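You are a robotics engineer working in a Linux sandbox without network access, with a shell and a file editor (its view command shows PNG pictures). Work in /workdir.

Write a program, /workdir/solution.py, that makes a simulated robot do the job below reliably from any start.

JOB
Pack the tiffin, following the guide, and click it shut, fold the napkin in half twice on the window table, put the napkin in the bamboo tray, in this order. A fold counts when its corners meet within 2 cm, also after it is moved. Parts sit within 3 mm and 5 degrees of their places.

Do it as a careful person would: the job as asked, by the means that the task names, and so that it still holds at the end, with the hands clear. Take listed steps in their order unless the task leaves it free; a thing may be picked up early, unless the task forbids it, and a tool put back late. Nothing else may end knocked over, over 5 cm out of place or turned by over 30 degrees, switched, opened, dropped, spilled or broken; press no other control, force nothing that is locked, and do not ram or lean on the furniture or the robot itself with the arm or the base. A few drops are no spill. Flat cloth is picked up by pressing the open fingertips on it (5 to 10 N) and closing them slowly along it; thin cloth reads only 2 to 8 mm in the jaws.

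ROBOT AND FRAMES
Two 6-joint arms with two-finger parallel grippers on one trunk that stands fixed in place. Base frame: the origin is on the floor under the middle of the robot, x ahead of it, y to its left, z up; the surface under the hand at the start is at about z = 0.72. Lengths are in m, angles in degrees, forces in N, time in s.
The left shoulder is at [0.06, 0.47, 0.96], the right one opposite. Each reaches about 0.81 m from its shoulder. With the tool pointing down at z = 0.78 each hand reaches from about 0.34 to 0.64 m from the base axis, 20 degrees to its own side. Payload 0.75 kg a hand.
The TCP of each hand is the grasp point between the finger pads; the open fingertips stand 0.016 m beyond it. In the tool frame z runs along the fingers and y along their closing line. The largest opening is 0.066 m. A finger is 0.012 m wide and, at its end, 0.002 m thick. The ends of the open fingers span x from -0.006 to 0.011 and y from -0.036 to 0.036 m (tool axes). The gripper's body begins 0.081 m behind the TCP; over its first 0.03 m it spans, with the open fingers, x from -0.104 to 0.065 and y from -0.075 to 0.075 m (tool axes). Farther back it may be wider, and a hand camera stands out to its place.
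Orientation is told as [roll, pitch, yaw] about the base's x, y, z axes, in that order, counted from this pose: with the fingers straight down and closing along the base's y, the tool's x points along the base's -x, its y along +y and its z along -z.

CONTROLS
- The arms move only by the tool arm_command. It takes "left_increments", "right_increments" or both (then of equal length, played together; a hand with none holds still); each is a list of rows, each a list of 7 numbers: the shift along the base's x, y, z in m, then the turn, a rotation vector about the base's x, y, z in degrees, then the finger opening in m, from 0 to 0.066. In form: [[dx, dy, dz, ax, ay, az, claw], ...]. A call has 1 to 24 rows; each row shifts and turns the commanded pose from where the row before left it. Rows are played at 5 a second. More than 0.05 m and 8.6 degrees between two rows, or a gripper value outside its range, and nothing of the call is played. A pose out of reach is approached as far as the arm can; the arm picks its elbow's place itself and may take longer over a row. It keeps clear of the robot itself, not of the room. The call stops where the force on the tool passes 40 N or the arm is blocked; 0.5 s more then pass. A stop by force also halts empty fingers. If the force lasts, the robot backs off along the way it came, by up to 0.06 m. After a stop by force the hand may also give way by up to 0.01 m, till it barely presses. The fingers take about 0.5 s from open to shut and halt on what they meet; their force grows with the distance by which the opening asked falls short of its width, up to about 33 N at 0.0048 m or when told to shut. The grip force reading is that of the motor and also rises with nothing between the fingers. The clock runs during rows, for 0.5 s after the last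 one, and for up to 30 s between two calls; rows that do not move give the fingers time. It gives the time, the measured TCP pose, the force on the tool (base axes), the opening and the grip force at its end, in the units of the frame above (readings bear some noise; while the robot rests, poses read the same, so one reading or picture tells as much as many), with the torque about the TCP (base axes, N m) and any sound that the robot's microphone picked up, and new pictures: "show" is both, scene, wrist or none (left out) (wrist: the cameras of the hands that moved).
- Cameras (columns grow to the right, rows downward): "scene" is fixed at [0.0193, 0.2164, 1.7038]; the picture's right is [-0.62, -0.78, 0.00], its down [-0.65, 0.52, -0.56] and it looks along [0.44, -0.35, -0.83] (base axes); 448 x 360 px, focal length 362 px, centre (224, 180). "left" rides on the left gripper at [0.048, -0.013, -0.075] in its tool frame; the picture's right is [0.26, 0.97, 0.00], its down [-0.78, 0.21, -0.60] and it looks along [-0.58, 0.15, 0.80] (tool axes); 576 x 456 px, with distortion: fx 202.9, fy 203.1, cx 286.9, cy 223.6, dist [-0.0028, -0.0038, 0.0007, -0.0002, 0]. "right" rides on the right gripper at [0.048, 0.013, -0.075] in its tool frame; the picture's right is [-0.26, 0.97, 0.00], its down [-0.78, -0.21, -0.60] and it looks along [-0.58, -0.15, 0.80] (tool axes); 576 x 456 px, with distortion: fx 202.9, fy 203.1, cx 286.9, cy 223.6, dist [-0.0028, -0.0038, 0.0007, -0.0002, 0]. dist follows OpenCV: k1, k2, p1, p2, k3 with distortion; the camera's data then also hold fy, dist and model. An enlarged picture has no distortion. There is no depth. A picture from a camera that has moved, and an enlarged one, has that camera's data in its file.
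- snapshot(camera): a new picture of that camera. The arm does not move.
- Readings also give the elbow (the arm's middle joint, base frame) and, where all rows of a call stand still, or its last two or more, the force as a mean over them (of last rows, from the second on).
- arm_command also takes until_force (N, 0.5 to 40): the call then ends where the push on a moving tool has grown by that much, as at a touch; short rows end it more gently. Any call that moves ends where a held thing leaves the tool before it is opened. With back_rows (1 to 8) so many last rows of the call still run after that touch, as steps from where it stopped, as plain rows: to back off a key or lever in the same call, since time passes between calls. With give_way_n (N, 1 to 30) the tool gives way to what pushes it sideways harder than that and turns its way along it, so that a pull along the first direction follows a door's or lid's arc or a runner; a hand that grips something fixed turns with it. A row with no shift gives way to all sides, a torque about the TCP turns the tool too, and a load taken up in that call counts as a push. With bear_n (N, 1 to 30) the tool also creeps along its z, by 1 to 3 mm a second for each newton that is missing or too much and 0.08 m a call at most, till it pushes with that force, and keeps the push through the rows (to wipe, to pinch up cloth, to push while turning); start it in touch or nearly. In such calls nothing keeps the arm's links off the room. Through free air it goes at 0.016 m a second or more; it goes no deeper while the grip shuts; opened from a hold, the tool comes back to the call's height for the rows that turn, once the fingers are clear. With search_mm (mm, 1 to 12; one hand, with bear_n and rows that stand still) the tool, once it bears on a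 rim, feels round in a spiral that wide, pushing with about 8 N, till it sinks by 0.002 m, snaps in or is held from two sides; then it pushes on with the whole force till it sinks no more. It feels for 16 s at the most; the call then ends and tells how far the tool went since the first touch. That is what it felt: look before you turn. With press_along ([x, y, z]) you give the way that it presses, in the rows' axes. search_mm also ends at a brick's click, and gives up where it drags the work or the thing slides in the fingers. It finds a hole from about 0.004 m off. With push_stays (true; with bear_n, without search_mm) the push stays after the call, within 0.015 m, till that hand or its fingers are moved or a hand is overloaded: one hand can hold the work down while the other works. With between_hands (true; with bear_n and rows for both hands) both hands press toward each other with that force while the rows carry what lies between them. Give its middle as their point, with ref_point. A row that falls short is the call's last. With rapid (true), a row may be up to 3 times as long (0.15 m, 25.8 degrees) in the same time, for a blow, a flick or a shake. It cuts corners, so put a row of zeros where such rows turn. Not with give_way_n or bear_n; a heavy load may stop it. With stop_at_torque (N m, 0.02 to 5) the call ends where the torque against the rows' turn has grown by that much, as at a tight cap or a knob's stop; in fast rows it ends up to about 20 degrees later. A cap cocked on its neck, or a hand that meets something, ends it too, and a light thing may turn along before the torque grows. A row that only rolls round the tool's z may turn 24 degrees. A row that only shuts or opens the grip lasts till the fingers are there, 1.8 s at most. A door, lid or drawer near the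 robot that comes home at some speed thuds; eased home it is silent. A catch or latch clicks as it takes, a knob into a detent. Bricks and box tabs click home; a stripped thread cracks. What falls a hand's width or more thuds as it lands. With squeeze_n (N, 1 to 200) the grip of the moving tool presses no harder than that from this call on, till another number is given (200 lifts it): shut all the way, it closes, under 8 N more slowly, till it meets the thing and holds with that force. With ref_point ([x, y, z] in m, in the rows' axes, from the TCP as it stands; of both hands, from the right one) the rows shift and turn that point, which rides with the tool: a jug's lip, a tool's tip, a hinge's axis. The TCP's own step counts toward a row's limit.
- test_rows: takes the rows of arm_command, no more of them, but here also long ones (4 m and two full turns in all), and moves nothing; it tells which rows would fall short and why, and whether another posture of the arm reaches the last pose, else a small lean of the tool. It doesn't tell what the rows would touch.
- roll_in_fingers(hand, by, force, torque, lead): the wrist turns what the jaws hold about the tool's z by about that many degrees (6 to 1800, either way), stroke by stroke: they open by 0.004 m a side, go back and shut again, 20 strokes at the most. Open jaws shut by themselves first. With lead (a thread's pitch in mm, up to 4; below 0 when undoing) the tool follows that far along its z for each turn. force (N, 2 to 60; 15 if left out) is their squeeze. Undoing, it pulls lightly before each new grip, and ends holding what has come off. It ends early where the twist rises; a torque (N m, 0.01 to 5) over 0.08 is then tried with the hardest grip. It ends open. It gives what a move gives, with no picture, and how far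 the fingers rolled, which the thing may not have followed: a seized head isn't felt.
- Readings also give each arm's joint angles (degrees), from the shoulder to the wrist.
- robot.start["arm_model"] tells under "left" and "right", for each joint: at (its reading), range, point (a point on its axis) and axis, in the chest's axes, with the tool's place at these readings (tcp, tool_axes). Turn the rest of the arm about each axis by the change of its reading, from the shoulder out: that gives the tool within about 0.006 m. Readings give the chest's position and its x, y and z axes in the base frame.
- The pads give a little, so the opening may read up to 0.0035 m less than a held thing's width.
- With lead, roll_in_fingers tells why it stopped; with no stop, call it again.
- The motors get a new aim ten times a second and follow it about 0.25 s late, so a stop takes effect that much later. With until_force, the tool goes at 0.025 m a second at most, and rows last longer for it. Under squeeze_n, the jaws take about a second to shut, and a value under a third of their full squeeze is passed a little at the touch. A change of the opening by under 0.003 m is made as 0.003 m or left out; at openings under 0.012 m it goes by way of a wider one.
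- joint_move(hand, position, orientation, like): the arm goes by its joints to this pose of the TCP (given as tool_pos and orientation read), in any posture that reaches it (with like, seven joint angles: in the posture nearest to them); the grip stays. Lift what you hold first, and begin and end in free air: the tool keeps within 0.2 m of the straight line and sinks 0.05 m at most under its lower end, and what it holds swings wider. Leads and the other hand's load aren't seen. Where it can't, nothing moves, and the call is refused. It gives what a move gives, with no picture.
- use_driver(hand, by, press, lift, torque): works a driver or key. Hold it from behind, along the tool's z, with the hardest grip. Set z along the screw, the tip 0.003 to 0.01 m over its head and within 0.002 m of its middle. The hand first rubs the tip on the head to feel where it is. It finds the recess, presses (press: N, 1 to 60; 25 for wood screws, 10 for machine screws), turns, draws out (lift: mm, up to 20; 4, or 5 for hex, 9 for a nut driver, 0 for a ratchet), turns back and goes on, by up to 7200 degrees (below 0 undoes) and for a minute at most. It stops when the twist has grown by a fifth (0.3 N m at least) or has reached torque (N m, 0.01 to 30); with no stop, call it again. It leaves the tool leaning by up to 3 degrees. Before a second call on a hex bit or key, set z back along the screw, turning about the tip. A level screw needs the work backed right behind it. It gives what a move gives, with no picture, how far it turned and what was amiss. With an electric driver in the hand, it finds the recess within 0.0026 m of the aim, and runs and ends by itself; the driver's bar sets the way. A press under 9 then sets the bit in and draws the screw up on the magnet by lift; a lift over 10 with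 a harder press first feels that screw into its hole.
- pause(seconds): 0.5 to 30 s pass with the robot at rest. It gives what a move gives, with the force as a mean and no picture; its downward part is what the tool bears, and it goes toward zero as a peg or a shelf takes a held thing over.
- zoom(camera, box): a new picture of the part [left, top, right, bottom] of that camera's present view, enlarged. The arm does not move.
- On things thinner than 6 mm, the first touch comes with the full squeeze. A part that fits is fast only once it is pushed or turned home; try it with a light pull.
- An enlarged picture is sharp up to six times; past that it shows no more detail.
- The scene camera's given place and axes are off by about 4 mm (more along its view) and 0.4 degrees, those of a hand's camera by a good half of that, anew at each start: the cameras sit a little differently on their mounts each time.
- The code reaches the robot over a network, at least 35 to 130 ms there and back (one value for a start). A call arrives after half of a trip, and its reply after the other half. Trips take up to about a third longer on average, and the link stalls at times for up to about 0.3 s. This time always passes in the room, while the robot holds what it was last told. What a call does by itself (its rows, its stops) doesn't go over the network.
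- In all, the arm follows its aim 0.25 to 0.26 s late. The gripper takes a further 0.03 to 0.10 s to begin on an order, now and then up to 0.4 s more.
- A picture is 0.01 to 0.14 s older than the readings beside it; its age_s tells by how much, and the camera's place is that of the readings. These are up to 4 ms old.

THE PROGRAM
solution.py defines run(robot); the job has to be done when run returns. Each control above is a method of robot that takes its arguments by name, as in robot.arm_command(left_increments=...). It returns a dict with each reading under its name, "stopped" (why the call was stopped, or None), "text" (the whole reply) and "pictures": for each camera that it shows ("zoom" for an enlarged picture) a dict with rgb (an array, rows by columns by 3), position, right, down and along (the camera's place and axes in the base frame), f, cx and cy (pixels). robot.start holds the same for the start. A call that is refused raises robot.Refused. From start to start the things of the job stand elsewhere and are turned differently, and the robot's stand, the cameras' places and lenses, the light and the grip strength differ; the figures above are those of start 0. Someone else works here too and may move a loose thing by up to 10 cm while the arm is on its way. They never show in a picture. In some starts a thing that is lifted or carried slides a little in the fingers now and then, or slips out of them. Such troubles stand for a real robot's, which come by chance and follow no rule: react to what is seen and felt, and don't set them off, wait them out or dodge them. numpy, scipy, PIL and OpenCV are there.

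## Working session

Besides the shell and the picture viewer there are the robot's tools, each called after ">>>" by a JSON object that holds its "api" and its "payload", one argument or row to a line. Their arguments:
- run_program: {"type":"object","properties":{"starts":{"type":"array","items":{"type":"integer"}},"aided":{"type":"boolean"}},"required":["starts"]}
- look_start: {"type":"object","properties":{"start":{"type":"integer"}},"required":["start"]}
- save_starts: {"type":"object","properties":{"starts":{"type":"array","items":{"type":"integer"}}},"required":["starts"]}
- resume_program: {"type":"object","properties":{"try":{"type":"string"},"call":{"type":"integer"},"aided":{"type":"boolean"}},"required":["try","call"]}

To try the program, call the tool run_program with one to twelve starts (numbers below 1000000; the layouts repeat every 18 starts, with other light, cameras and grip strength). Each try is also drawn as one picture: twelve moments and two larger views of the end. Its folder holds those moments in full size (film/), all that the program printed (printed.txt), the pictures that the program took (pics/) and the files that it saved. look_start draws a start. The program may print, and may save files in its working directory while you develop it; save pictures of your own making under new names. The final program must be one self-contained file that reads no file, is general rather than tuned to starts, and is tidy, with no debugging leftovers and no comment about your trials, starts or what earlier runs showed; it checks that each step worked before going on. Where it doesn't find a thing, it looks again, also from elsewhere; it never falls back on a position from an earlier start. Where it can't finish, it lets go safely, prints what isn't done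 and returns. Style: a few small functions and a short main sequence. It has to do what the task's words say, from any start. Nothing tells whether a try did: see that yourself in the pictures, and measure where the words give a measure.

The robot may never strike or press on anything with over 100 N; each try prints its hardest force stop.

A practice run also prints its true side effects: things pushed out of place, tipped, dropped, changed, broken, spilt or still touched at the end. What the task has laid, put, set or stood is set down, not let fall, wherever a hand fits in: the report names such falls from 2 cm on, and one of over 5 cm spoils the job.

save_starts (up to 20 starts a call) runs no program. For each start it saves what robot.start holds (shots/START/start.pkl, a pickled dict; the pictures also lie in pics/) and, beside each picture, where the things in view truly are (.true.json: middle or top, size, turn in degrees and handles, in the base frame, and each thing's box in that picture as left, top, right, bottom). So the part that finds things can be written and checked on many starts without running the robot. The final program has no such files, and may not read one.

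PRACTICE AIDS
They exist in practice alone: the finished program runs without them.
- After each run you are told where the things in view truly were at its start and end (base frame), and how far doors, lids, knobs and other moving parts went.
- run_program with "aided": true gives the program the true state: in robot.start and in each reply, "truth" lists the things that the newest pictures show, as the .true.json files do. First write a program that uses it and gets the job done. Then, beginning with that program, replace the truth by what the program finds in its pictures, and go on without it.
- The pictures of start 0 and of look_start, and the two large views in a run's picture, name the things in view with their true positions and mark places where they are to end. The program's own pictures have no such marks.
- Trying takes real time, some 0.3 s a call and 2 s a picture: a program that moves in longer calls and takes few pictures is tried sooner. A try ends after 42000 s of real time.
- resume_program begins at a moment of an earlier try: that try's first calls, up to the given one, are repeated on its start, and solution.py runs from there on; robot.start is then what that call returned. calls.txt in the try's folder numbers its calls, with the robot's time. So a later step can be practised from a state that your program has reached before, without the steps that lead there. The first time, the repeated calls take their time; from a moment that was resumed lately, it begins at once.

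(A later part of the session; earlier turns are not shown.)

>>> {"api": "run_program", "payload": {
  "starts": [3,16,2,5],
  "aided": true
}}

```text
start 3: the program ran to its end; ended at 256 s after 257 calls; force stops 0; side effects: none; picture: runs/055_start3/film.png
truly, at the start (base frame, m): yellow rice tin middle [0.53, -0.465, 0.752], turned -90.0 degrees; roti roll middle [0.294, -0.465, 0.739], turned 0.0 degrees; roti roll middle [0.354, -0.465, 0.739], turned 0.0 degrees; roti roll middle [0.426, -0.442, 0.739], turned 148.0 degrees; laddoo sweet middle [0.501, -0.255, 0.747], turned -90.0 degrees; laddoo sweet middle [0.501, -0.33, 0.747], turned -90.0 degrees; laddoo sweet middle [0.593, -0.206, 0.747], turned 36.0 degrees; laddoo sweet middle [0.569, -0.33, 0.747], turned -90.0 degrees; red tiffin tin middle [0.335, -0.602, 0.752], turned -90.0 degrees; green tiffin tin middle [0.42, -0.728, 0.755], turned -90.0 degrees; tiffin lid middle [0.52, -0.615, 0.744], turned -90.0 degrees; napkin middle [0.433, 0.092, 0.72], its own corners [[0.309, 0.237, 0.721], [0.288, -0.022, 0.721], [0.55, -0.046, 0.721], [0.571, 0.213, 0.722]], 100% lying open; window table top [0.605, -0.45, 0.72], turned -90.0 degrees; tray top [0.367, -0.265, 0.733], turned -88.0 degrees; bamboo tray middle [0.367, -0.265, 0.739], turned -88.0 degrees; blue board middle [0.435, -0.49, 0.724], turned -90.0 degrees
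truly, at the end (base frame, m): yellow rice tin middle [0.533, -0.466, 0.752], turned -90.0 degrees; roti roll middle [0.533, -0.46, 0.784], turned 90.0 degrees; laddoo sweet middle [0.501, -0.255, 0.747], turned -90.0 degrees; laddoo sweet middle [0.538, -0.378, 0.747], turned -89.0 degrees; laddoo sweet middle [0.593, -0.206, 0.747], turned 35.0 degrees; laddoo sweet middle [0.569, -0.33, 0.747], turned -90.0 degrees; red tiffin tin middle [0.533, -0.466, 0.792], turned -85.0 degrees; green tiffin tin middle [0.533, -0.466, 0.835], turned -86.0 degrees; tiffin lid middle [0.52, -0.615, 0.744], turned -90.0 degrees; napkin middle [0.433, 0.092, 0.72], its own corners [[0.309, 0.237, 0.721], [0.288, -0.022, 0.721], [0.55, -0.046, 0.721], [0.571, 0.213, 0.722]], 100% lying open; tray top [0.367, -0.265, 0.733], turned -88.0 degrees; bamboo tray middle [0.367, -0.265, 0.739], turned -88.0 degrees; blue board middle [0.435, -0.49, 0.724], turned -90.0 degrees; tiffin guide middle [0.772, -0.426, 0.853], turned -85.0 degrees
calib 286 0.26

  seen ([-0.1, 0.3, 0.2], 0.95) Y[530, -465] 
red tin grip w 0.0022 err [-0.2, -0.2, 0.3] yaw -18 lean 0 t=42 held [-0.3, -55.0, -23.8] sup 0.19 tilt 0 down [1, 0, 5] [533, -465, 794] 2 open [-2, -1, -9] [532, -465, 793] 0 
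  seen ([-0.7, 0.2, 1.1], 0.96) Y[532, -465] re[0,0,41]
P6 [1, 0, 1] P14 [1, 0, 1]   !! t=79.3 ['heard: snap']
P22 [1, 0, 0] 
  seen ([0.0, 0.3, 2.0], 1.0) Y[532, -465] re[0,0,40]
roti grip w 0.0192 err [-0.2, -0.3, -0.5] yaw 57 lean 0 t=100 held [-1.0, -0.7, -3.8] sup 0.57 tilt 0 down [2, 0, 1] [534, -465, 783] 0 open [1, 0, -2] [534, -465, 783] 0 
  seen [([1.4, 0.3, -32.5], 1.0)] Y[532, -465] re[0,0,40] ro[2,0,31]y-2
roti grip w 0.0192 err [-1.3, 0.4, 0.0] yaw 89 lean 0 t=138 held [-0.3, -0.5, -3.9] sup 0.57 tilt 5 down [1, 0, 2] [533, -439, 783] 5 open [2, -1, 0] [533, -440, 783] 0 
  seen [([0.0, 24.5, -31.8], 0.95)] Y[533, -465] re[0,0,40] ro[0,25,31]y-2 ro[1,-7,31]y-1
roti grip w 0.0192 err [-0.5, -1.7, -0.1] yaw 89 lean 0 t=175 held [-1.9, -1.9, -3.1] sup 0.65 tilt 5 down [1, 0, 1] [533, -489, 783] 4 open [0, 0, -3] [533, -489, 783] 0 
  seen [([-0.5, -23.3, -31.6], 1.0)] Y[533, -465] re[0,0,40] ro[-1,-23,31]y0 ro[0,30,31]y0 ro[1,8,33]y0t59

  seen ([-0.3, 0.9, 1.0], 0.98) Y[533, -465] re[0,0,40] ro[-1,-23,31]y0 ro[0,30,31]y0 ro[1,8,33]y0t59
green tin grip w 0.0022 err [1.1, -0.6, 0.2] yaw -17 lean 0 t=212 held [-2.7, -52.0, -23.3] sup 0.75 tilt 1 down [0, 1, 0] [532, -467, 836] 0 open [0, 1, -1] [532, -467, 836] 0 
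  seen ([-0.5, 0.9, 1.4], 0.82) Y[532, -466] re[0,0,40] ro[0,-24,31]y0 ro[0,29,31]y0 ro[1,6,32]y0t42 gr[0,-1,84]
P6 [2, 0, 1] P14 [2, 0, 1]   !! t=241.5 ['heard: snap']
P22 [2, 0, 0] 
  seen ([-0.9, 0.1, 2.0], 0.82) Y[533, -466] re[0,0,40] ro[-1,-24,31]y0 ro[0,29,31]y0 ro[0,6,32]y0t42 gr[0,0,83]
   LOW SUPPORT laddoo 0.0
TROUBLE no hold on the laddoo

start 16: the program ran to its end; ended at 91 s after 81 calls; force stops 0; side effects: none; picture: runs/055_start16/film.png
truly, at the start (base frame, m): yellow rice tin middle [0.526, -0.457, 0.752], turned -180.0 degrees; roti roll middle [0.296, -0.444, 0.739], turned 0.0 degrees; roti roll middle [0.356, -0.445, 0.739], turned 0.0 degrees; roti roll middle [0.41, -0.427, 0.739], turned 27.0 degrees; laddoo sweet middle [0.54, -0.228, 0.747], turned -100.0 degrees; laddoo sweet middle [0.504, -0.311, 0.747], turned -90.0 degrees; laddoo sweet middle [0.597, -0.216, 0.747], turned 10.0 degrees; laddoo sweet middle [0.563, -0.353, 0.747], turned -152.0 degrees; red tiffin tin middle [0.336, -0.581, 0.752], turned -90.0 degrees; green tiffin tin middle [0.42, -0.708, 0.755], turned -90.0 degrees; tiffin lid middle [0.521, -0.596, 0.744], turned -90.0 degrees; napkin middle [0.43, 0.123, 0.72], its own corners [[0.311, 0.272, 0.721], [0.281, 0.014, 0.721], [0.542, -0.019, 0.721], [0.571, 0.239, 0.722]], 100% lying open; tray top [0.37, -0.272, 0.733], turned -90.0 degrees; bamboo tray middle [0.37, -0.272, 0.739], turned -90.0 degrees; blue board middle [0.437, -0.47, 0.724], turned -90.0 degrees
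truly, at the end (base frame, m): yellow rice tin middle [0.527, -0.458, 0.752], turned -180.0 degrees; roti roll middle [0.296, -0.444, 0.739], turned 0.0 degrees; roti roll middle [0.356, -0.445, 0.739], turned 0.0 degrees; roti roll middle [0.441, -0.482, 0.739], turned 27.0 degrees; laddoo sweet middle [0.597, -0.216, 0.747], turned 10.0 degrees; laddoo sweet middle [0.563, -0.353, 0.747], turned -152.0 degrees; red tiffin tin middle [0.527, -0.458, 0.792], turned -90.0 degrees; green tiffin tin middle [0.42, -0.708, 0.755], turned -90.0 degrees; tiffin lid middle [0.521, -0.596, 0.744], turned -90.0 degrees; napkin middle [0.43, 0.123, 0.72], its own corners [[0.311, 0.272, 0.721], [0.281, 0.014, 0.721], [0.542, -0.019, 0.721], [0.571, 0.239, 0.722]], 100% lying open; tray top [0.37, -0.272, 0.733], turned -90.0 degrees; blue board middle [0.437, -0.47, 0.724], turned -90.0 degrees; bamboo tray middle [0.37, -0.272, 0.739], turned -90.0 degrees; tiffin guide middle [0.743, -0.421, 0.853], turned -93.0 degrees
calib 253 0.24

  seen ([-0.2, 1.0, 0.8], 0.9) Y[526, -457] 
   LOW SUPPORT red tin 0.41
red tin grip w 0.0025 err [-0.7, -1.1, -0.5] yaw 0 lean 0 t=43 held [-1.1, -52.8, -23.8] sup 0.83 tilt 0 down [0, 1, 0] [526, -458, 793] 0 open [0, 1, -1] [526, -458, 793] 0 
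  seen ([-0.2, 0.4, 0.9], 0.79) Y[527, -458] re[-1,0,41]
P6 [2, 1, 2] P14 [2, 1, 2]   !! t=75.5 ['heard: snap']
P22 [2, 0, 1] 
  seen ([-0.4, 0.7, 1.8], 0.79) Y[527, -458] re[0,0,40]
   LOW SUPPORT roti 0.13
TROUBLE no hold on the roti

start 2: the program ran to its end; ended at 350 s after 335 calls; force stops 2, the hardest at 40 N; side effects: tf green is still touched; picture: runs/055_start2/film.png
truly, at the start (base frame, m): yellow rice tin middle [0.575, -0.418, 0.752], turned -91.0 degrees; roti roll middle [0.344, -0.376, 0.739], turned 93.0 degrees; roti roll middle [0.358, -0.438, 0.739], turned -47.0 degrees; roti roll middle [0.461, -0.429, 0.739], turned -76.0 degrees; laddoo sweet middle [0.642, -0.199, 0.747], turned -9.0 degrees; laddoo sweet middle [0.549, -0.282, 0.747], turned -91.0 degrees; laddoo sweet middle [0.647, -0.094, 0.736], turned -139.0 degrees; laddoo sweet middle [0.645, -0.27, 0.747], turned 7.0 degrees; red tiffin tin middle [0.377, -0.55, 0.752], turned -91.0 degrees; green tiffin tin middle [0.458, -0.678, 0.755], turned -91.0 degrees; tiffin lid middle [0.561, -0.568, 0.744], turned -91.0 degrees; napkin middle [0.445, 0.134, 0.72], its own corners [[0.276, 0.224, 0.721], [0.351, -0.025, 0.721], [0.604, 0.047, 0.721], [0.529, 0.296, 0.722]], 100% lying open; tray top [0.417, -0.241, 0.733], turned -91.0 degrees; blue board middle [0.479, -0.441, 0.724], turned -91.0 degrees; bamboo tray middle [0.417, -0.241, 0.739], turned -91.0 degrees
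truly, at the end (base frame, m): yellow rice tin middle [0.568, -0.351, 0.752], turned -107.0 degrees; laddoo sweet middle [0.597, -0.332, 0.832], turned -33.0 degrees; laddoo sweet middle [0.647, -0.094, 0.736], turned -139.0 degrees; laddoo sweet middle [0.645, -0.27, 0.747], turned 7.0 degrees; red tiffin tin middle [0.568, -0.351, 0.792], turned -105.0 degrees; green tiffin tin middle [0.568, -0.351, 0.835], turned -104.0 degrees; tiffin lid middle [0.561, -0.568, 0.744], turned -91.0 degrees; napkin middle [0.445, 0.134, 0.72], its own corners [[0.276, 0.224, 0.721], [0.351, -0.025, 0.721], [0.604, 0.047, 0.721], [0.529, 0.296, 0.722]], 100% lying open; window table top [0.655, -0.4, 0.72], turned -90.0 degrees; tray top [0.417, -0.241, 0.733], turned -91.0 degrees; tiffin guide middle [0.818, -0.36, 0.853], turned -98.0 degrees; bamboo tray middle [0.417, -0.241, 0.739], turned -91.0 degrees; blue board middle [0.48, -0.441, 0.724], turned -91.0 degrees
 -22.9] sup 0.65 tilt 1 down [-1, 0, 0] [581, -366, 793] 1 open [0, 0, 0] [581, -366, 793] 0 
  seen ([0.1, 0.8, 1.3], 0.87) Y[581, -366] re[0,0,41]
P6 [3, 0, 2] P14 [3, 0, 2]   !! t=81.6 ['heard: snap']
P22 [3, 0, 1] 
  seen ([0.4, 1.3, 2.1], 0.91) Y[582, -366] re[0,0,40]
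roti grip w 0.0195 err [1.1, -0.3, 0.8] yaw 14 lean 0 t=102 held [0.6, -0.5, -1.9] sup 0.47 tilt 0 down [-1, 0, 0] [580, -365, 783] 0 open [-1, 0, 0] [580, -365, 783] 0 
  seen [([-2.2, 0.2, -32.3], 1.0)] Y[582, -366] re[0,0,40] ro[-2,1,31]y-3
roti grip w 0.0192 err [-2.6, -0.0, -0.2] yaw 42 lean 0 t=139 held [-2.2, -2.6, -4.1] sup 0.52 tilt 5 down [2, 0, 1] [584, -338, 783] 5 open [2, -1, 1] [584, -339, 783] 3 
  seen [([-0.1, 27.4, -32.1], 0.9)] Y[583, -365] re[0,0,40] ro[1,28,31]y0 ro[-3,-4,31]y-3
roti grip w 0.0192 err [1.2, 1.7, 0.3] yaw 2 lean 0 t=179 held [0.3, -1.9, -4.5] sup 0.56 tilt 5 down [0, 1, 3] [581, -387, 783] 4 open [0, 1, 3] [582, -387, 783] 0    LOW SUPPORT roti 0.43

  seen [([-8.9, -18.6, -33.6], 0.43)] Y[583, -365] re[0,0,40] ro[-9,-17,32]y-2t90 ro[-1,30,31]y0 ro[-4,7,32]y-1t42

  seen ([0.2, 1.5, 1.5], 0.8) Y[583, -365] re[0,0,40] ro[-9,-17,32]y-2t90 ro[-1,30,31]y0 ro[-4,7,32]y-1t42
green tin grip w 0.0025 err [-0.5, 0.8, -1.3] yaw -19 lean 0 t=223 held [-2.0, -52.6, -24.3] sup 0.71 tilt 1 down [1, 1, -2] [583, -365, 836] 0 open [1, -2, -1] [583, -365, 836] 0 
  seen ([0.3, 1.0, 1.4], 0.9) Y[583, -365] re[0,0,40] ro[-9,-17,32]y-12t90 ro[-1,30,31]y0 ro[-5,7,32]y-1t42 gr[0,0,84]
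P6 [2, 0, 2] P14 [2, 0, 2]   !! t=262.9 ['heard: snap']
P22 [2, 0, 1] 
  seen ([0.5, 1.4, 2.2], 0.98) Y[583, -365] re[0,0,40] ro[-9,-17,32]y-9t90 ro[0,30,31]y0 ro[-4,7,32]y-2t42 gr[0,0,83]
laddoo grip w 0.0344 err [-0.2, 0.6, 0.9] yaw -14 lean 32 t=290 held [-3.2, -0.7, -3.0] sup 0.89 tilt 33 down [0, 1, 1] [603, -345, 832] 33 open [0, 0, 2] [604, -345, 832] 36 
  seen [([20.6, 20.2, -32.0], 0.97)] Y[583, -364] re[0,0,40] ro[-8,-17,32]y-30t90 ro[0,30,31]y0 ro[-4,6,32]y-1t42 gr[0,0,83] la[21,19,80]t36
   LOW SUPPORT laddoo 0.5
   LOW SUPPORT laddoo 0.13
  !! t=338.9 ['stopped in row 3 (right hand): the force on the tool passed its limit at 40 N (the readings are from after the stop); the commanded pose is now the measured one']
  !! t=344.5 ['stopped in row 5 (right hand): the force on the tool passed its limit at 40 N (the readings are from after the stop); the commanded pose is now the measured one']
laddoo grip w 0.0 err [7.4, 16.3, 27.0] yaw 63 lean 19 t=348 TROUBLE no hold on the laddoo

start 5: the program ran to its end; ended at 501 s after 477 calls; force stops 0; side effects: none; picture: runs/055_start5/film.png
truly, at the start (base frame, m): yellow rice tin middle [0.549, -0.444, 0.752], turned -105.0 degrees; roti roll middle [0.294, -0.465, 0.739], turned 0.0 degrees; roti roll middle [0.353, -0.445, 0.739], turned -95.0 degrees; roti roll middle [0.414, -0.465, 0.739], turned 0.0 degrees; laddoo sweet middle [0.514, -0.217, 0.747], turned 164.0 degrees; laddoo sweet middle [0.501, -0.33, 0.747], turned -90.0 degrees; laddoo sweet middle [0.569, -0.255, 0.747], turned -90.0 degrees; laddoo sweet middle [0.599, -0.312, 0.747], turned -76.0 degrees; red tiffin tin middle [0.335, -0.602, 0.752], turned -90.0 degrees; green tiffin tin middle [0.42, -0.728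, 0.755], turned -90.0 degrees; tiffin lid middle [0.52, -0.615, 0.744], turned -90.0 degrees; napkin middle [0.371, 0.098, 0.72], its own corners [[0.254, 0.249, 0.721], [0.221, -0.009, 0.721], [0.481, -0.046, 0.721], [0.514, 0.212, 0.722]], 100% lying open; window table top [0.605, -0.45, 0.72], turned -90.0 degrees; tray top [0.367, -0.292, 0.733], turned -90.0 degrees; bamboo tray middle [0.367, -0.292, 0.739], turned -90.0 degrees; blue board middle [0.435, -0.49, 0.724], turned -90.0 degrees
truly, at the end (base frame, m): yellow rice tin middle [0.543, -0.448, 0.752], turned -103.0 degrees; roti roll middle [0.542, -0.419, 0.783], turned -89.0 degrees; roti roll middle [0.547, -0.441, 0.784], turned -89.0 degrees; laddoo sweet middle [0.527, -0.426, 0.831], turned -21.0 degrees; red tiffin tin middle [0.543, -0.448, 0.792], turned -85.0 degrees; green tiffin tin middle [0.543, -0.448, 0.835], turned -86.0 degrees; tiffin lid middle [0.543, -0.448, 0.871], turned -90.0 degrees; napkin middle [0.371, 0.098, 0.72], its own corners [[0.254, 0.249, 0.721], [0.221, -0.009, 0.721], [0.481, -0.046, 0.721], [0.514, 0.212, 0.722]], 100% lying open; window table top [0.605, -0.45, 0.72], turned -90.0 degrees; tray top [0.367, -0.292, 0.733], turned -90.0 degrees; blue board middle [0.435, -0.49, 0.724], turned -90.0 degrees; bamboo tray middle [0.367, -0.292, 0.739], turned -90.0 degrees
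sup 0.78 tilt 1 down [0, 1, -1] [550, -444, 836] 0 open [-1, 2, -3] [550, -445, 836] 0 
  seen ([-0.9, 1.1, 1.1], 0.95) Y[550, -445] re[0,0,40] ro[-1,-23,31]y0 ro[-2,29,31]y0 ro[2,6,32]y0t42 gr[0,0,84]
P6 [2, 0, 1] P14 [2, 0, 1]   !! t=246.8 ['heard: snap']
P22 [2, 0, 0] 
  seen ([-0.4, 1.1, 1.9], 0.95) Y[550, -445] re[0,0,40] ro[-1,-23,31]y0 ro[-1,29,31]y0 ro[3,6,32]y0t42 gr[0,0,83]
laddoo grip w 0.0346 err [-0.4, 0.5, 1.1] yaw 18 lean 16 t=268 held [-1.0, -0.3, -3.3] sup 0.95 tilt 16 down [0, -1, 0] [569, -427, 832] 17 open [1, -2, -1] [569, -426, 832] 14 
  seen [([14.9, 20.8, -32.1], 0.85)] Y[550, -444] re[0,0,40] ro[-1,-24,31]y0 ro[-1,28,31]y0 ro[3,6,32]y0t42 gr[0,0,83] la[15,21,79]
laddoo grip w 0.0358 err [1.7, 1.6, 0.4] yaw 19 lean 0 t=313 held [2.0, -0.3, -3.6] sup 0.98 tilt 5 down [-1, 1, 1] [568, -462, 832] 5 open [-1, 1, 1] [570, -463, 831] 1 
  seen [([17.3, -17.2, -32.2], 0.95)] Y[552, -446] re[0,0,40] ro[-1,-23,31]y0 ro[-2,29,31]y0 ro[3,6,32]y0t42 gr[0,0,83] la[16,-16,79] la[14,22,79]
laddoo grip w 0.0358 err [1.4, -0.3, 0.2] yaw 71 lean 0 t=360 held [-0.1, -0.5, -4.0] sup 1.00 tilt 5    LOW SUPPORT green tin 0.39
down [1, 0, 2] [535, -466, 832] 5 open [1, 0, 1] [533, -467, 831] 1 
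  seen [([-17.9, -19.9, -32.2], 0.88)] Y[549, -451] re[0,0,40] ro[0,-23,31]y1 ro[-2,28,31]y1 ro[3,6,32]y1t42 gr[0,0,83] la[20,-17,79] la[14,21,79] la[-18,-18,79]
laddoo grip w 0.0358 err [0.9, 0.2, -0.1] yaw 85 lean 0 t=416 held [0.6, -1.0, -4.9] sup 1.00 tilt 5 down [3, -1, 2] [531, -434, 832] 5 open [3, -1, 2] [530, -431, 831] 1 
  seen [([-17.4, 17.2, -32.2], 1.0)] Y[543, -449] re[0,0,40] ro[-1,-23,31]y1 ro[-2,28,31]y1 ro[2,6,32]y1t42 gr[0,0,83] la[19,-16,79] la[21,21,79] la[-18,-20,79] la[-18,18,79]

  seen ([-0.8, 1.7, -0.0], 0.79) Y[543, -449] re[0,0,40] ro[-1,-23,31]y1 ro[-2,28,31]y1 ro[2,6,32]y1t42 gr[0,0,83] la[19,-16,79] la[21,21,79] la[-18,-20,79] la[-18,18,79]
lid grip w 0.0243 err [0.4, 0.0, -0.1] yaw -18 lean 0 t=456 held [-0.0, -0.9, 9.5] sup 0.87 tilt 0 down [0, -1, 0] [543, -448, 872] 0 open [0, -1, -2] [543, -448, 872] 0 
  seen ([-0.5, 0.7, 0.5], 0.98) Y[543, -448] re[0,0,40] ro[0,-22,31]y2 ro[-2,29,31]y1 ro[3,7,32]y1t42 gr[0,0,83] la[20,-16,79] la[21,22,79] la[-17,-18,79] la[-17,22,79] li[0,0,120]
P6 [1, 0, 1] P14 [1, 0, 1]   !! t=490.4 ['heard: snap']
P22 [1, 0, 0] 
  seen ([-0.5, 0.8, 1.4], 1.0) Y[543, -448] re[0,0,40] ro[0,-22,31]y2 ro[-1,29,31]y1 ro[4,7,32]y1t42 gr[0,0,83] la[20,-16,79] la[22,22,79] la[-17,-18,79] la[-16,22,79] li[0,0,119]
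```

```bash
cd /workdir
cat sheet.py | head -20; tail -32 runs/055_start2/calls.txt | cut -c1-170; ls runs/055_start2/film runs/055_start2/pics | tail -22 | tr '\n' ' '
```

```text
"""sheet.py run_folder start cols w : z_ pictures + tagged hand views"""
import sys,glob
from off import *
f=sys.argv[1]; d=load(f+'/state.pkl',int(f.split('start')[1])); first=int(sys.argv[4]) if len(sys.argv)>4 else 0
ims=[np.uint8(np.clip(v.rgb,0,255))[20:380,60:510] for v in d.views[first:] if v.tag]+sorted(glob.glob(f+'/z_*.png'))
mont(ims,cols=int(sys.argv[2]),w=int(sys.argv[3]))
304 313.2 s arm_command
305 314.2 s arm_command
306 314.3 s snapshot
307 316.6 s arm_command
308 316.7 s snapshot
309 318.9 s arm_command
310 319.9 s arm_command
311 321.5 s arm_command
312 322.3 s arm_command
313 323.1 s arm_command
314 323.8 s arm_command
315 323.9 s snapshot
316 327.1 s arm_command
317 328.5 s arm_command
318 329.3 s arm_command
319 330.1 s arm_command
320 330.1 s snapshot
321 331.3 s arm_command
322 332.2 s arm_command
323 333.0 s arm_command
324 333.8 s arm_command
325 334.7 s arm_command
326 335.5 s arm_command
327 336.3 s arm_command
328 336.4 s snapshot
329 337.4 s arm_command
330 338.9 s arm_command
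331 341.0 s arm_command
332 343.0 s arm_command
333 344.5 s arm_command
334 348.5 s arm_command
335 349.6 s arm_command
279_right.json 279_right.png 285_right.json 285_right.png 300_right.json 300_right.png 306_right.json 306_right.png 311_right.json 311_right.png 328_right.json 328_right.png 343_right.json 343_right.png 345_right.json 345_right.png 352_right.json 352_right.png 358_right.json 358_right.png 366_right.json 366_right.png 
```

View /workdir/runs/055_start2/film.png

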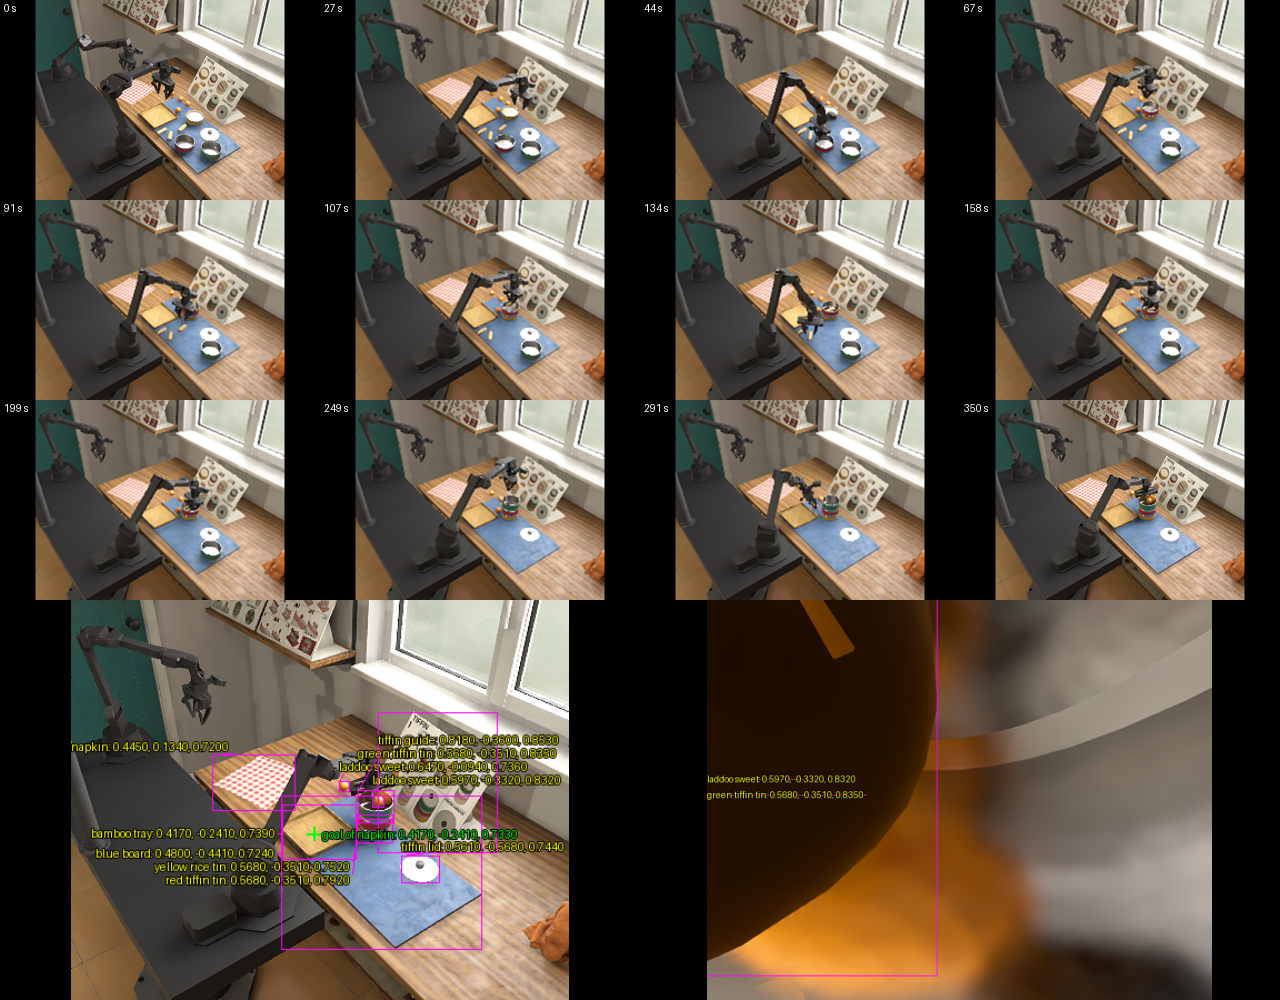

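```bash
cd /workdir
cat > sv.py <<'E'
"""cache survey views of all runs: sv.load_all() -> [(name, Dev, views)]"""
import glob,os
from off import *
def runs():
    seen={}
    for f in sorted(glob.glob('runs/*/state.pkl'))[::-1]:
        n=int(f.split('/')[1][:3]); s=int(f.split('start')[1].split('/')[0])
        if n>=39 and n not in (43,44,45,47,48,49,50,51,52,53): seen.setdefault(s,f)
    return sorted(seen.items())
def survey_of(s,f):
    c=f'data/sv{s}.pkl'
    if not os.path.exists(c):
        st=pickle.load(open(f,'rb')); st['log']=[e for e in st['log'] if e['tag']=='survey']; T={}
        for e in st['log']:
            for o in e['truth']: T[(o['name'],str(o.get('centre')))]=o
        st['T']=list(T.values()); pickle.dump(st,open(c,'wb'))
    return load(c,s)
E
cat > a.py <<'E'
from sv import *
np.set_printoptions(precision=2)
for s,f in runs():
    d=survey_of(s,f); C={}
    def add(k,v,p):
        u=v.project(np.array(p)); ok=sample(v.free,u)>.5
        if ok.any(): C.setdefault(k,[]).append(sample(v.rgb,u[ok]))
    for v in d.views:
        for o in d.T:
            if o['name'] not in NAME: continue
            t=d.thing(o); w=unit(at(v.pos-t.pos,0))
            if t.kind in('laddoo','roti'): add(t.kind,v,t.pos+ring(.004,0,6))
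            elif t.kind=='tray': add('tray',v,t.pos+ring(.05,-.016,12))
            elif t.kind=='lid': add('lid',v,t.pos+ring(.035,.002,12))
            elif gap(v.pos,t.pos)>.12: add(t.kind,v,[t.pos+.056*heading(bearing(w)+a)-.018*UP for a in(-.3,0,.3)])
        add('board',v,on_board(d.board,np.array([[0,-.05,.729],[.12,-.24,.729],[-.12,-.24,.729]]))); add('wood',v,on_board(d.board,np.array([[x,y,.72] for x,y in((-.19,0),(-.19,.1),(0,.33),(.1,.37),(0,-.34))])))
    def f(c): c=np.vstack(c); S=c.sum(1)+20; return '%3d %3d %3d'%(np.median(c.mean(1)),100*np.median((c[:,0]-c[:,1])/S),100*np.median((c[:,1]-c[:,2])/S))
    print('%2d'%s,len(d.views),' | '.join(k[:2]+' '+f(C[k]) for k in('laddoo','roti','yellow tin','red tin','green tin','lid','tray','board','wood') if k in C))
E
python3 a.py
```

```text
 0 6 la 161  13  18 | ro 216   1   5 | ye  85  11  15 | re  98  34  -2 | gr  67 -16   4 | li 214   0   0 | tr 198   3  10 | bo 154   1   5 | wo 129  10  10
 2 6 la 166  10  17 | ro 221   0   5 | ye  84  10  13 | re  89  34  -2 | gr  71 -22   8 | li 221   0   0 | tr 191   4  10 | bo 149  -7  -9 | wo 120   9   9
 3 6 la 175  12  16 | ro 203   6  10 | ye 106  14  20 | re  79  36   0 | gr  57 -20  14 | li 199   3   3 | tr 182   9  13 | bo 143  -4  -5 | wo 114  13  11
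 5 6 la 153  15  20 | ro 176   5  10 | ye  89   9  21 | re  62  36  -1 | gr  55 -26  14 | li 168   0   0 | tr 153   7  13 | bo 115  -7  -8 | wo  83   9  10
 6 6 la 164  14  20 | ro 215   2   9 | ye  91  12  18 | re  89  32  -1 | gr  72 -20   8 | li 222   0   1 | tr 192   6  12 | bo 139  -6  -6 | wo 116  10  11
 7 6 la 173  12  19 | ro 196   5  10 | ye 115  11  21 | re  71  27  -2 | gr  62 -22  14 | li 205   2   2 | tr 170   8  13 | bo 138  -5  -6 | wo 106  11  10
 8 6 la 151  15  20 | ro 177   5   9 | ye 102  12  21 | re  62  34  -2 | gr  60 -23  10 | li 171   1   1 | tr 149   7  12 | bo 121  -6  -8 | wo 112   9  11
10 6 la 184   8  19 | ro 218   2  10 | ye 135   8  19 | re  82  34  -1 | gr  72 -25  14 | li 233   0   0 | tr 202   5  13 | bo 151  -7  -7 | wo 110   9  10
12 6 la 164  15  20 | ro 174   7   9 | ye  95  13  21 | re  61  38  -1 | gr  58 -22  10 | li 159   2   1 | tr 166   9  12 | bo 118  -5  -8 | wo  92  11  10
13 6 la 158  14  20 | ro 192   3   9 | ye  89   9  15 | re  79  36   0 | gr  62 -23  10 | li 172   0   1 | tr 162   7  12 | bo 129  -6  -7 | wo  95  10  11
14 6 la 152  15  20 | ro 234   0   5 | ye  89  10  19 | re 117  37  -1 | gr  80 -26  13 | li 170   0   0 | tr 211   3  11 | bo 142  -7  -8 | wo 123   8  10
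16 6 la 200   4  15 | ro 231   0   8 | ye 100  12  18 | re  98  39   0 | gr  80 -22  13 | li 230   1   2 | tr 201   5  13 | bo 150  -5  -5 | wo 130  11  12
17 6 la 165  14  21 | ro 242   0   4 | ye  98   7  10 | re 121  29  -2 | gr  99 -13   0 | li 249   0   0 | tr 218   1  11 | bo 181  -6  -7 | wo 143   9  11
21 6 la 185   8  17 | ro 210   3   9 | ye 109  10  19 | re  70  32  -2 | gr  59 -22   8 | li 209   0   0 | tr 195   6  12 | bo 144  -7  -7 | wo 117   9   9
22 6 la 177  10  20 | ro 202   5  11 | ye 113  11  20 | re  74  36   0 | gr  68 -21  10 | li 207   1   2 | tr 188   8  14 | bo 147   4  11 | wo 110  11  11
24 6 la 150  19  23 | ro 209   5   9 | ye  88  12  18 | re  95  31  -1 | gr  97 -15   4 | li 207   2   0 | tr 184   9  13 | bo 136  -4  -7 | wo 109  12  11
25 6 la 200   4  16 | ro 239   0   5 | ye 132  11  22 | re 100  33   0 | gr  78 -20   8 | li 224   1   2 | tr 214   2  12 | bo 166  -6  -6 | wo 130  10  11
26 6 la 172  12  18 | ro 206   3   8 | ye  84  13  18 | re  84  40   0 | gr  77 -21  13 | li 145   2   2 | tr 184   7  13 | bo 128  -5  -6 | wo 127  11  12
29 6 la 173  12  18 | ro 226   0   6 | ye 112  10  20 | re  86  34   0 | gr  68 -20   9 | li 216   0   2 | tr 198   4  12 | bo 149  -6  -5 | wo 139   9  11
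34 6 la 162  16  19 | ro 199   6   9 | ye  86  13  14 | re  90  36  -1 | gr  67 -21  12 | li 213   3   2 | tr 178   9  12 | bo 131  -4  -6 | wo 102  13  11
```

```bash
cd /workdir; python3 - <<'E'
s=open('src/50_things.py').read()
a=s.index('# body: points whose'); b=s.index('RESTING =')
s=s[:a]+'''WALL, SPOT = ring(TIN_RADIUS, -0.018), ring(0.005, 0, 6)

# body: points whose hull is the outline; height: of their origin over the foot; top: over the origin;
# core and radius: the plan, as half the sides of a rectangle and a margin round it;
# skin: points that show its colour; hue: red less green, and green less blue, as shares of the light.
Shape = namedtuple("Shape", "count body height top core radius skin hue")
SHAPES = {
    "tray": Shape(1, TRAY, 0.020, 0, (0.085, 0.085), 0.01, ring(0.05, -0.016, 12), (0.06, 0.12)),
    "yellow tin": Shape(1, ring(TIN_RADIUS), 0.046, 0, (0, 0), TIN_RADIUS, WALL, (0.11, 0.18)),
    "red tin": Shape(1, ring(TIN_RADIUS), 0.046, 0, (0, 0), TIN_RADIUS, WALL, (0.34, 0)),
    "green tin": Shape(1, ring(TIN_RADIUS), 0.052, 0, (0, 0), TIN_RADIUS, WALL, (-0.21, 0.1)),
    "lid": Shape(1, ring(TIN_RADIUS), 0.009, 0.022, (0, 0), TIN_RADIUS, ring(0.035, 0.002, 12), (0.01, 0.01)),
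    "roti": Shape(3, ROTI, 0.010, 0.010, (0.029, 0.007), 0.004, SPOT, (0.03, 0.08)),
    "laddoo": Shape(4, LADDOO, 0.0168, 0.014, (0, 0), LADDOO_RADIUS, SPOT, (0.12, 0.19)),
}
'''+s[b:]
s=s.replace("TRAY_HALF - 0.01)\n\nWALL","TRAY_HALF - 0.01)\nWALL")
s=s.rstrip()+'''

    def stain(self, views):
        """How far its colour in these views is from that of its kind."""
        colours, skin = [], self.pos + self.shape.skin @ self.rot.T
        for view in views:
            pixels, seen = view.project(skin), True
            if self.shape.skin is WALL:
                seen = (unit(view.pos - skin) * unit(WALL * [1, 1, 0])).sum(1) > 0.3
            colours.append(sample(view.rgb, pixels)[seen & (sample(view.free, pixels) > 0.5)])
        colours = np.vstack(colours)
        hues = -np.diff(colours) / (colours.sum(1, keepdims=True) + 20)
        return np.linalg.norm(np.median(hues, 0) - self.shape.hue) if len(hues) > 4 else 0.08


def edge_field(views, plan, levels):
    """The edges that views show on a plan, as complex numbers: their strength, and twice their bearing."""
    total, weights = 0, 0.1
    for view in views:
        layers, seen = plan.lay(view, view.layers, levels)
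        slope = (np.gradient(layers, axis=0) + 1j * np.gradient(layers, axis=1))
        steep = (view.pos[2] - levels) ** 2 / ((view.pos[2] - levels) ** 2 + ((plan.xy - view.pos[:2]) ** 2).sum(2))
        weight = cv2.erode(seen, disc(2)) * steep ** 2
        total, weights = total + weight * (slope ** 2).sum(2) / ((np.abs(slope) ** 2).sum(2) + 0.04 ** 2), weights + weight
    return total / weights


def candidates(kind, views, plan, floor, most):
    """Things of a kind at the places and turns where the views' edges suit its plan best."""
    shape, scores = SHAPES[kind], []
    field = edge_field(views, plan, floor + shape.height)
    yaws = np.radians({"roti": np.arange(0, 180, 10), "tray": np.arange(-45, 45, 3)}.get(kind, [0]))
    for yaw in yaws:
        local = plan.stencil(np.hypot(*shape.core) + shape.radius + 0.004, yaw)
        along, across = (np.sign(axis) * np.maximum(np.abs(axis) - half, 0) for axis, half in zip(local, shape.core))
        band = np.abs(np.hypot(along, across) - shape.radius) < 0.0017
        twice = 2 * (np.arctan2(across, along) + yaw)
        scores.append(mean_under(field.real, band * np.cos(twice)) + mean_under(field.imag, band * np.sin(twice)))
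    score, turns = np.max(scores, 0), np.argmax(scores, 0)
    peaks = np.argwhere((score == cv2.dilate(score, disc(5))) & (score > 0.15))
    peaks = sorted(map(tuple, peaks), key=lambda peak: -score[peak])[:most]
    return [Thing(kind, at(plan.xy[peak], floor[peak] + shape.height), yaws[turns[peak]]) for peak in peaks]


class Bench:
    """The board and the things on and round it, as last seen."""

    def __init__(self, arm, board):
        self.arm, self.board, self.things = arm, board, []

    def all(self, kind):
        return [thing for thing in self.things if thing.kind == kind]

    def floor(self, xy, small):
        """The height on which a thing would stand at these points; a small one may be in the tray or a tin."""
        local = (xy - self.board[:2]) @ turn(self.board[2] * UP)[:2, :2]
        level = np.where((np.abs(local) < BOARD_HALF).all(-1), BOARD_Z, TABLE_Z)
        for thing in self.things:
            if small and thing.kind in ("tray", "red tin", "green tin"):
                inside = thing.distance(np.dstack([xy, 0 * level])) < -0.012
                level = np.maximum(level, inside * (thing.pos[2] - thing.shape.height + FLOOR))
        return level

    def search(self, kind, views, centre, half, others):
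        """The things of a kind that these views show near a point, apart from the others; the surest first."""
        plan, found = Plan(centre[:2], half, 0.002), []
        guesses = candidates(kind, views, plan, self.floor(plan.xy, SHAPES[kind].count > 1), 6 + 6 * SHAPES[kind].count)
        for thing in guesses:
            if thing.stain(views) < 0.13:
                near = [view for view in views if gap(view.pos, thing.pos) < 1.7 * (view.pos[2] - thing.pos[2])]
                merit = thing.fit(near or views, reach=0.005).support - 3 * max(0, thing.stain(views) - 0.03)
                found.append((merit, thing))
        DEBUG("search", kind, found)
        kept = []
        for merit, thing in sorted(found, key=lambda entry: -entry[0]):
            if merit > 0.3 and not any(overlap(thing, other) for other in others + kept):
                kept.append(thing)
        return kept


def overlap(thing, other):
    """Whether two things claim the same place; food may lie in the tray or a tin."""
    inside = other.distance(at(thing.pos, 0)) + min(thing.shape.radius + thing.shape.core[1], 0.056)
    return inside < -0.008 if thing.shape.count == 1 or other.kind not in ("tray", "red tin", "green tin") else False
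'''
s=s.replace("TIN_RADIUS, NESTING, LADDOO_RADIUS, TRAY_HALF = 0.056, 0.005, 0.0185, 0.095","TIN_RADIUS, LADDOO_RADIUS, TRAY_HALF = 0.056, 0.0185, 0.095\nFLOOR, NESTING = 0.003, 0.005                  # a tin's floor over its foot; how deep it sits in the one below")
s=s.replace("inside = other.distance(at(thing.pos, 0)) + min(","inside = other.distance(at(thing.pos, 0)) - min(")
open('src/50_things.py','w').write(s)
c=open('src/40_calib.py').read().replace("np.full(self.xy.shape[:2], z)","np.broadcast_to(z, self.xy.shape[:2])"); open('src/40_calib.py','w').write(c)
E
cat src/[1-8]*.py > lib.py
cat > det.py <<'E'
from sv import *
import sys,time,off
from multiprocessing import Pool
def one(a):
    s,f=a; d=survey_of(s,f); B=Bench(d.R,d.board); out=[]; t0=time.time(); F={}
    off.DEBUG=lambda tag,kind,found:F.update({kind:found})
    for kind,sh in SHAPES.items():
        got=B.search(kind,d.views,d.board[:2]+[.02,.05],(.27,.45),B.things)[:sh.count]; B.things+=got
        T=[d.thing(o) for o in d.true(kind)]; err=lambda t:min([gap(t.pos,k.pos) for k in T]+[1])
        good=[m for m,t in F[kind] if any(t is g for g in got) and err(t)<.004]; bad=[m for m,t in F[kind] if err(t)>.012 and not any(overlap(t,o) for o in B.things if o is not t)]
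        out.append('%s %s%.2f/%.2f e%.1f'%(kind[:2],'' if len(good)==sh.count else 'MISS(%d,%d) '%(len(good),len(T)),min(good+[9]),max(bad+[0]),1e3*max([err(t) for t in got]+[0])))
    return '%2d %s %.1fs'%(s,' | '.join(out),time.time()-t0)
if __name__=='__main__':
    L=[r for r in runs() if len(sys.argv)<2 or str(r[0]) in sys.argv[1:]]
    with Pool(4) as p: print('\n'.join(p.map(one,L)))
E
nproc; OMP_NUM_THREADS=1 python3 det.py
```

```text
2multiprocessing.pool.RemoteTraceback: 
"""
TypeError: only length-1 arrays can be converted to Python scalars

The above exception was the direct cause of the following exception:

Traceback (most recent call last):
  File "/workdir/det.py", line 9, in one
    T=[d.thing(o) for o in d.true(kind)]; err=lambda t:min([gap(t.pos,k.pos) for k in T]+[1])
       ~~~~~~~^^^
  File "<string>", line 34, in thing
ValueError: setting an array element with a sequence.
"""

The above exception was the direct cause of the following exception:

Traceback (most recent call last):
  File "/workdir/det.py", line 15, in <module>
    with Pool(4) as p: print('\n'.join(p.map(one,L)))
                                       ~~~~~^^^^^^^
ValueError: setting an array element with a sequence.
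```

```bash
cd /workdir; sed -i 's/+SHAPES\[k\]\[1\]/+SHAPES[k].height/' t_common.py; sed -i 's/Pool(4)/Pool(2)/' det.py; OMP_NUM_THREADS=1 python3 det.py
```

```text
 0 tr MISS(0,1) 9.00/0.12 e4.8 | ye MISS(0,1) 9.00/0.00 e5.1 | re MISS(0,1) 9.00/0.00 e4.3 | gr MISS(0,1) 9.00/0.00 e5.2 | li MISS(0,1) 9.00/0.22 e4.1 | ro MISS(1,3) 0.79/0.33 e4.6 | la MISS(0,4) 9.00/0.19 e5.0 3.5s
 2 tr 0.53/0.00 e2.4 | ye 0.38/0.00 e0.6 | re 0.71/0.00 e1.4 | gr 0.79/0.00 e1.2 | li 0.69/0.00 e0.5 | ro MISS(2,3) 0.69/0.28 e8.4 | la MISS(2,4) 0.91/0.17 e5.3 3.3s
 3 tr 0.61/0.01 e0.2 | ye 0.35/0.00 e1.4 | re 0.72/0.00 e0.2 | gr 0.81/0.00 e1.2 | li 0.89/0.14 e0.6 | ro 0.84/0.19 e0.6 | la 0.97/0.44 e1.0 3.7s
 5 tr 0.75/0.13 e0.3 | ye 0.52/0.00 e0.9 | re 0.73/0.00 e0.7 | gr 0.69/0.00 e1.0 | li 1.00/0.10 e0.9 | ro 0.94/0.33 e0.5 | la MISS(3,4) 0.91/0.21 e4.6 4.1s
 6 tr MISS(0,1) 9.00/0.00 e4.6 | ye MISS(0,1) 9.00/0.00 e5.8 | re 0.62/0.00 e3.9 | gr MISS(0,1) 9.00/0.00 e5.3 | li MISS(0,1) 9.00/0.21 e4.3 | ro MISS(0,3) 9.00/0.48 e5.4 | la MISS(0,4) 9.00/0.22 e5.0 3.7s
 7 tr MISS(0,1) 9.00/0.19 e4.8 | ye MISS(0,1) 9.00/0.00 e6.1 | re MISS(0,1) 9.00/0.00 e4.8 | gr MISS(0,1) 9.00/0.00 e5.2 | li MISS(0,1) 9.00/0.12 e6.0 | ro MISS(0,3) 9.00/0.19 e5.3 | la MISS(0,4) 9.00/0.23 e6.0 3.8s
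 8 tr 0.60/0.00 e2.9 | ye 0.34/0.00 e2.2 | re 0.55/0.00 e1.7 | gr 0.55/0.00 e3.2 | li 0.55/0.12 e2.4 | ro 0.52/0.32 e2.2 | la 0.90/0.15 e3.2 3.9s
10 tr 0.50/0.00 e3.1 | ye 0.48/0.00 e3.7 | re 0.62/0.00 e0.5 | gr 0.65/0.00 e1.1 | li 0.58/0.18 e2.2 | ro 0.70/0.28 e3.3 | la MISS(0,4) 9.00/0.14 e7.3 3.7s
12 tr 0.72/0.12 e3.0 | ye 0.36/0.00 e3.2 | re 0.60/0.00 e2.4 | gr 0.60/0.00 e3.0 | li 0.76/0.10 e2.5 | ro 0.75/0.36 e3.0 | la 0.78/0.21 e3.1 3.9s
13 tr MISS(0,1) 9.00/0.13 e4.1 | ye MISS(0,1) 9.00/0.00 e5.7 | re 0.60/0.00 e1.5 | gr 0.66/0.00 e3.5 | li 0.49/0.19 e2.8 | ro 0.55/0.26 e3.3 | la MISS(0,4) 9.00/0.84 e17.8 3.8s
14 tr 0.50/0.00 e1.2 | ye 0.47/0.00 e1.4 | re 0.71/0.00 e0.3 | gr 0.64/0.00 e0.5 | li 0.85/0.03 e0.4 | ro 0.72/0.30 e1.1 | la 0.87/0.21 e1.8 3.5s
16 tr 0.71/0.14 e1.0 | ye 0.46/0.00 e3.9 | re 0.63/0.00 e0.8 | gr 0.70/0.00 e1.5 | li 0.61/0.09 e1.4 | ro 0.74/0.46 e1.0 | la MISS(3,4) 0.79/0.27 e4.9 3.2s
17 tr 0.50/0.20 e2.3 | ye MISS(0,1) 9.00/0.00 e6.9 | re MISS(0,1) 9.00/0.00 e6.6 | gr MISS(0,1) 9.00/0.00 e7.8 | li MISS(0,1) 9.00/0.07 e6.7 | ro MISS(0,3) 9.00/0.54 e6.5 | la MISS(0,4) 9.00/0.21 e6.7 3.8s
21 tr 0.66/0.00 e0.8 | ye 0.54/0.00 e1.1 | re 0.74/0.00 e0.1 | gr 0.81/0.00 e1.1 | li 0.93/0.10 e0.8 | ro 0.86/0.29 e1.5 | la 0.93/0.33 e1.1 3.5s
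22 tr MISS(0,1) 9.00/0.00 e4.6 | ye MISS(0,1) 9.00/0.00 e0.0 | re 0.71/0.00 e3.4 | gr MISS(0,1) 9.00/0.00 e5.3 | li 0.69/0.37 e3.1 | ro MISS(2,3) 0.73/0.20 e4.1 | la MISS(2,4) 0.96/0.27 e7.9 4.0s
24 tr MISS(0,1) 9.00/0.00 e6.5 | ye MISS(0,1) 9.00/0.00 e7.6 | re MISS(0,1) 9.00/0.00 e6.3 | gr MISS(0,1) 9.00/0.00 e7.7 | li MISS(0,1) 9.00/0.17 e6.1 | ro MISS(0,3) 9.00/0.38 e7.1 | la MISS(0,4) 9.00/0.27 e6.6 3.6s
25 tr 0.63/0.00 e4.0 | ye MISS(0,1) 9.00/0.00 e5.1 | re 0.73/0.00 e3.9 | gr MISS(0,1) 9.00/0.00 e4.6 | li MISS(0,1) 9.00/0.12 e5.2 | ro MISS(2,3) 0.70/0.27 e4.5 | la MISS(0,4) 9.00/0.25 e5.2 3.6s
26 tr 0.61/0.00 e3.3 | ye MISS(0,1) 9.00/0.00 e0.0 | re 0.45/0.00 e2.2 | gr 0.53/0.00 e3.8 | li 0.51/0.31 e2.4 | ro 0.57/0.25 e3.2 | la MISS(3,4) 0.95/0.20 e4.2 3.8s
29 tr MISS(0,1) 9.00/0.00 e4.2 | ye MISS(0,1) 9.00/0.00 e4.6 | re 0.64/0.00 e1.2 | gr 0.71/0.00 e2.3 | li 0.55/0.00 e2.9 | ro 0.58/0.37 e2.5 | la MISS(0,4) 9.00/0.19 e5.8 3.5s
34 tr 0.55/0.00 e4.0 | ye MISS(0,1) 9.00/0.00 e0.0 | re 0.54/0.00 e1.0 | gr 0.74/0.00 e3.8 | li 0.47/0.34 e3.4 | ro 0.62/0.38 e3.3 | la MISS(0,4) 9.00/0.25 e5.7 3.7s
```

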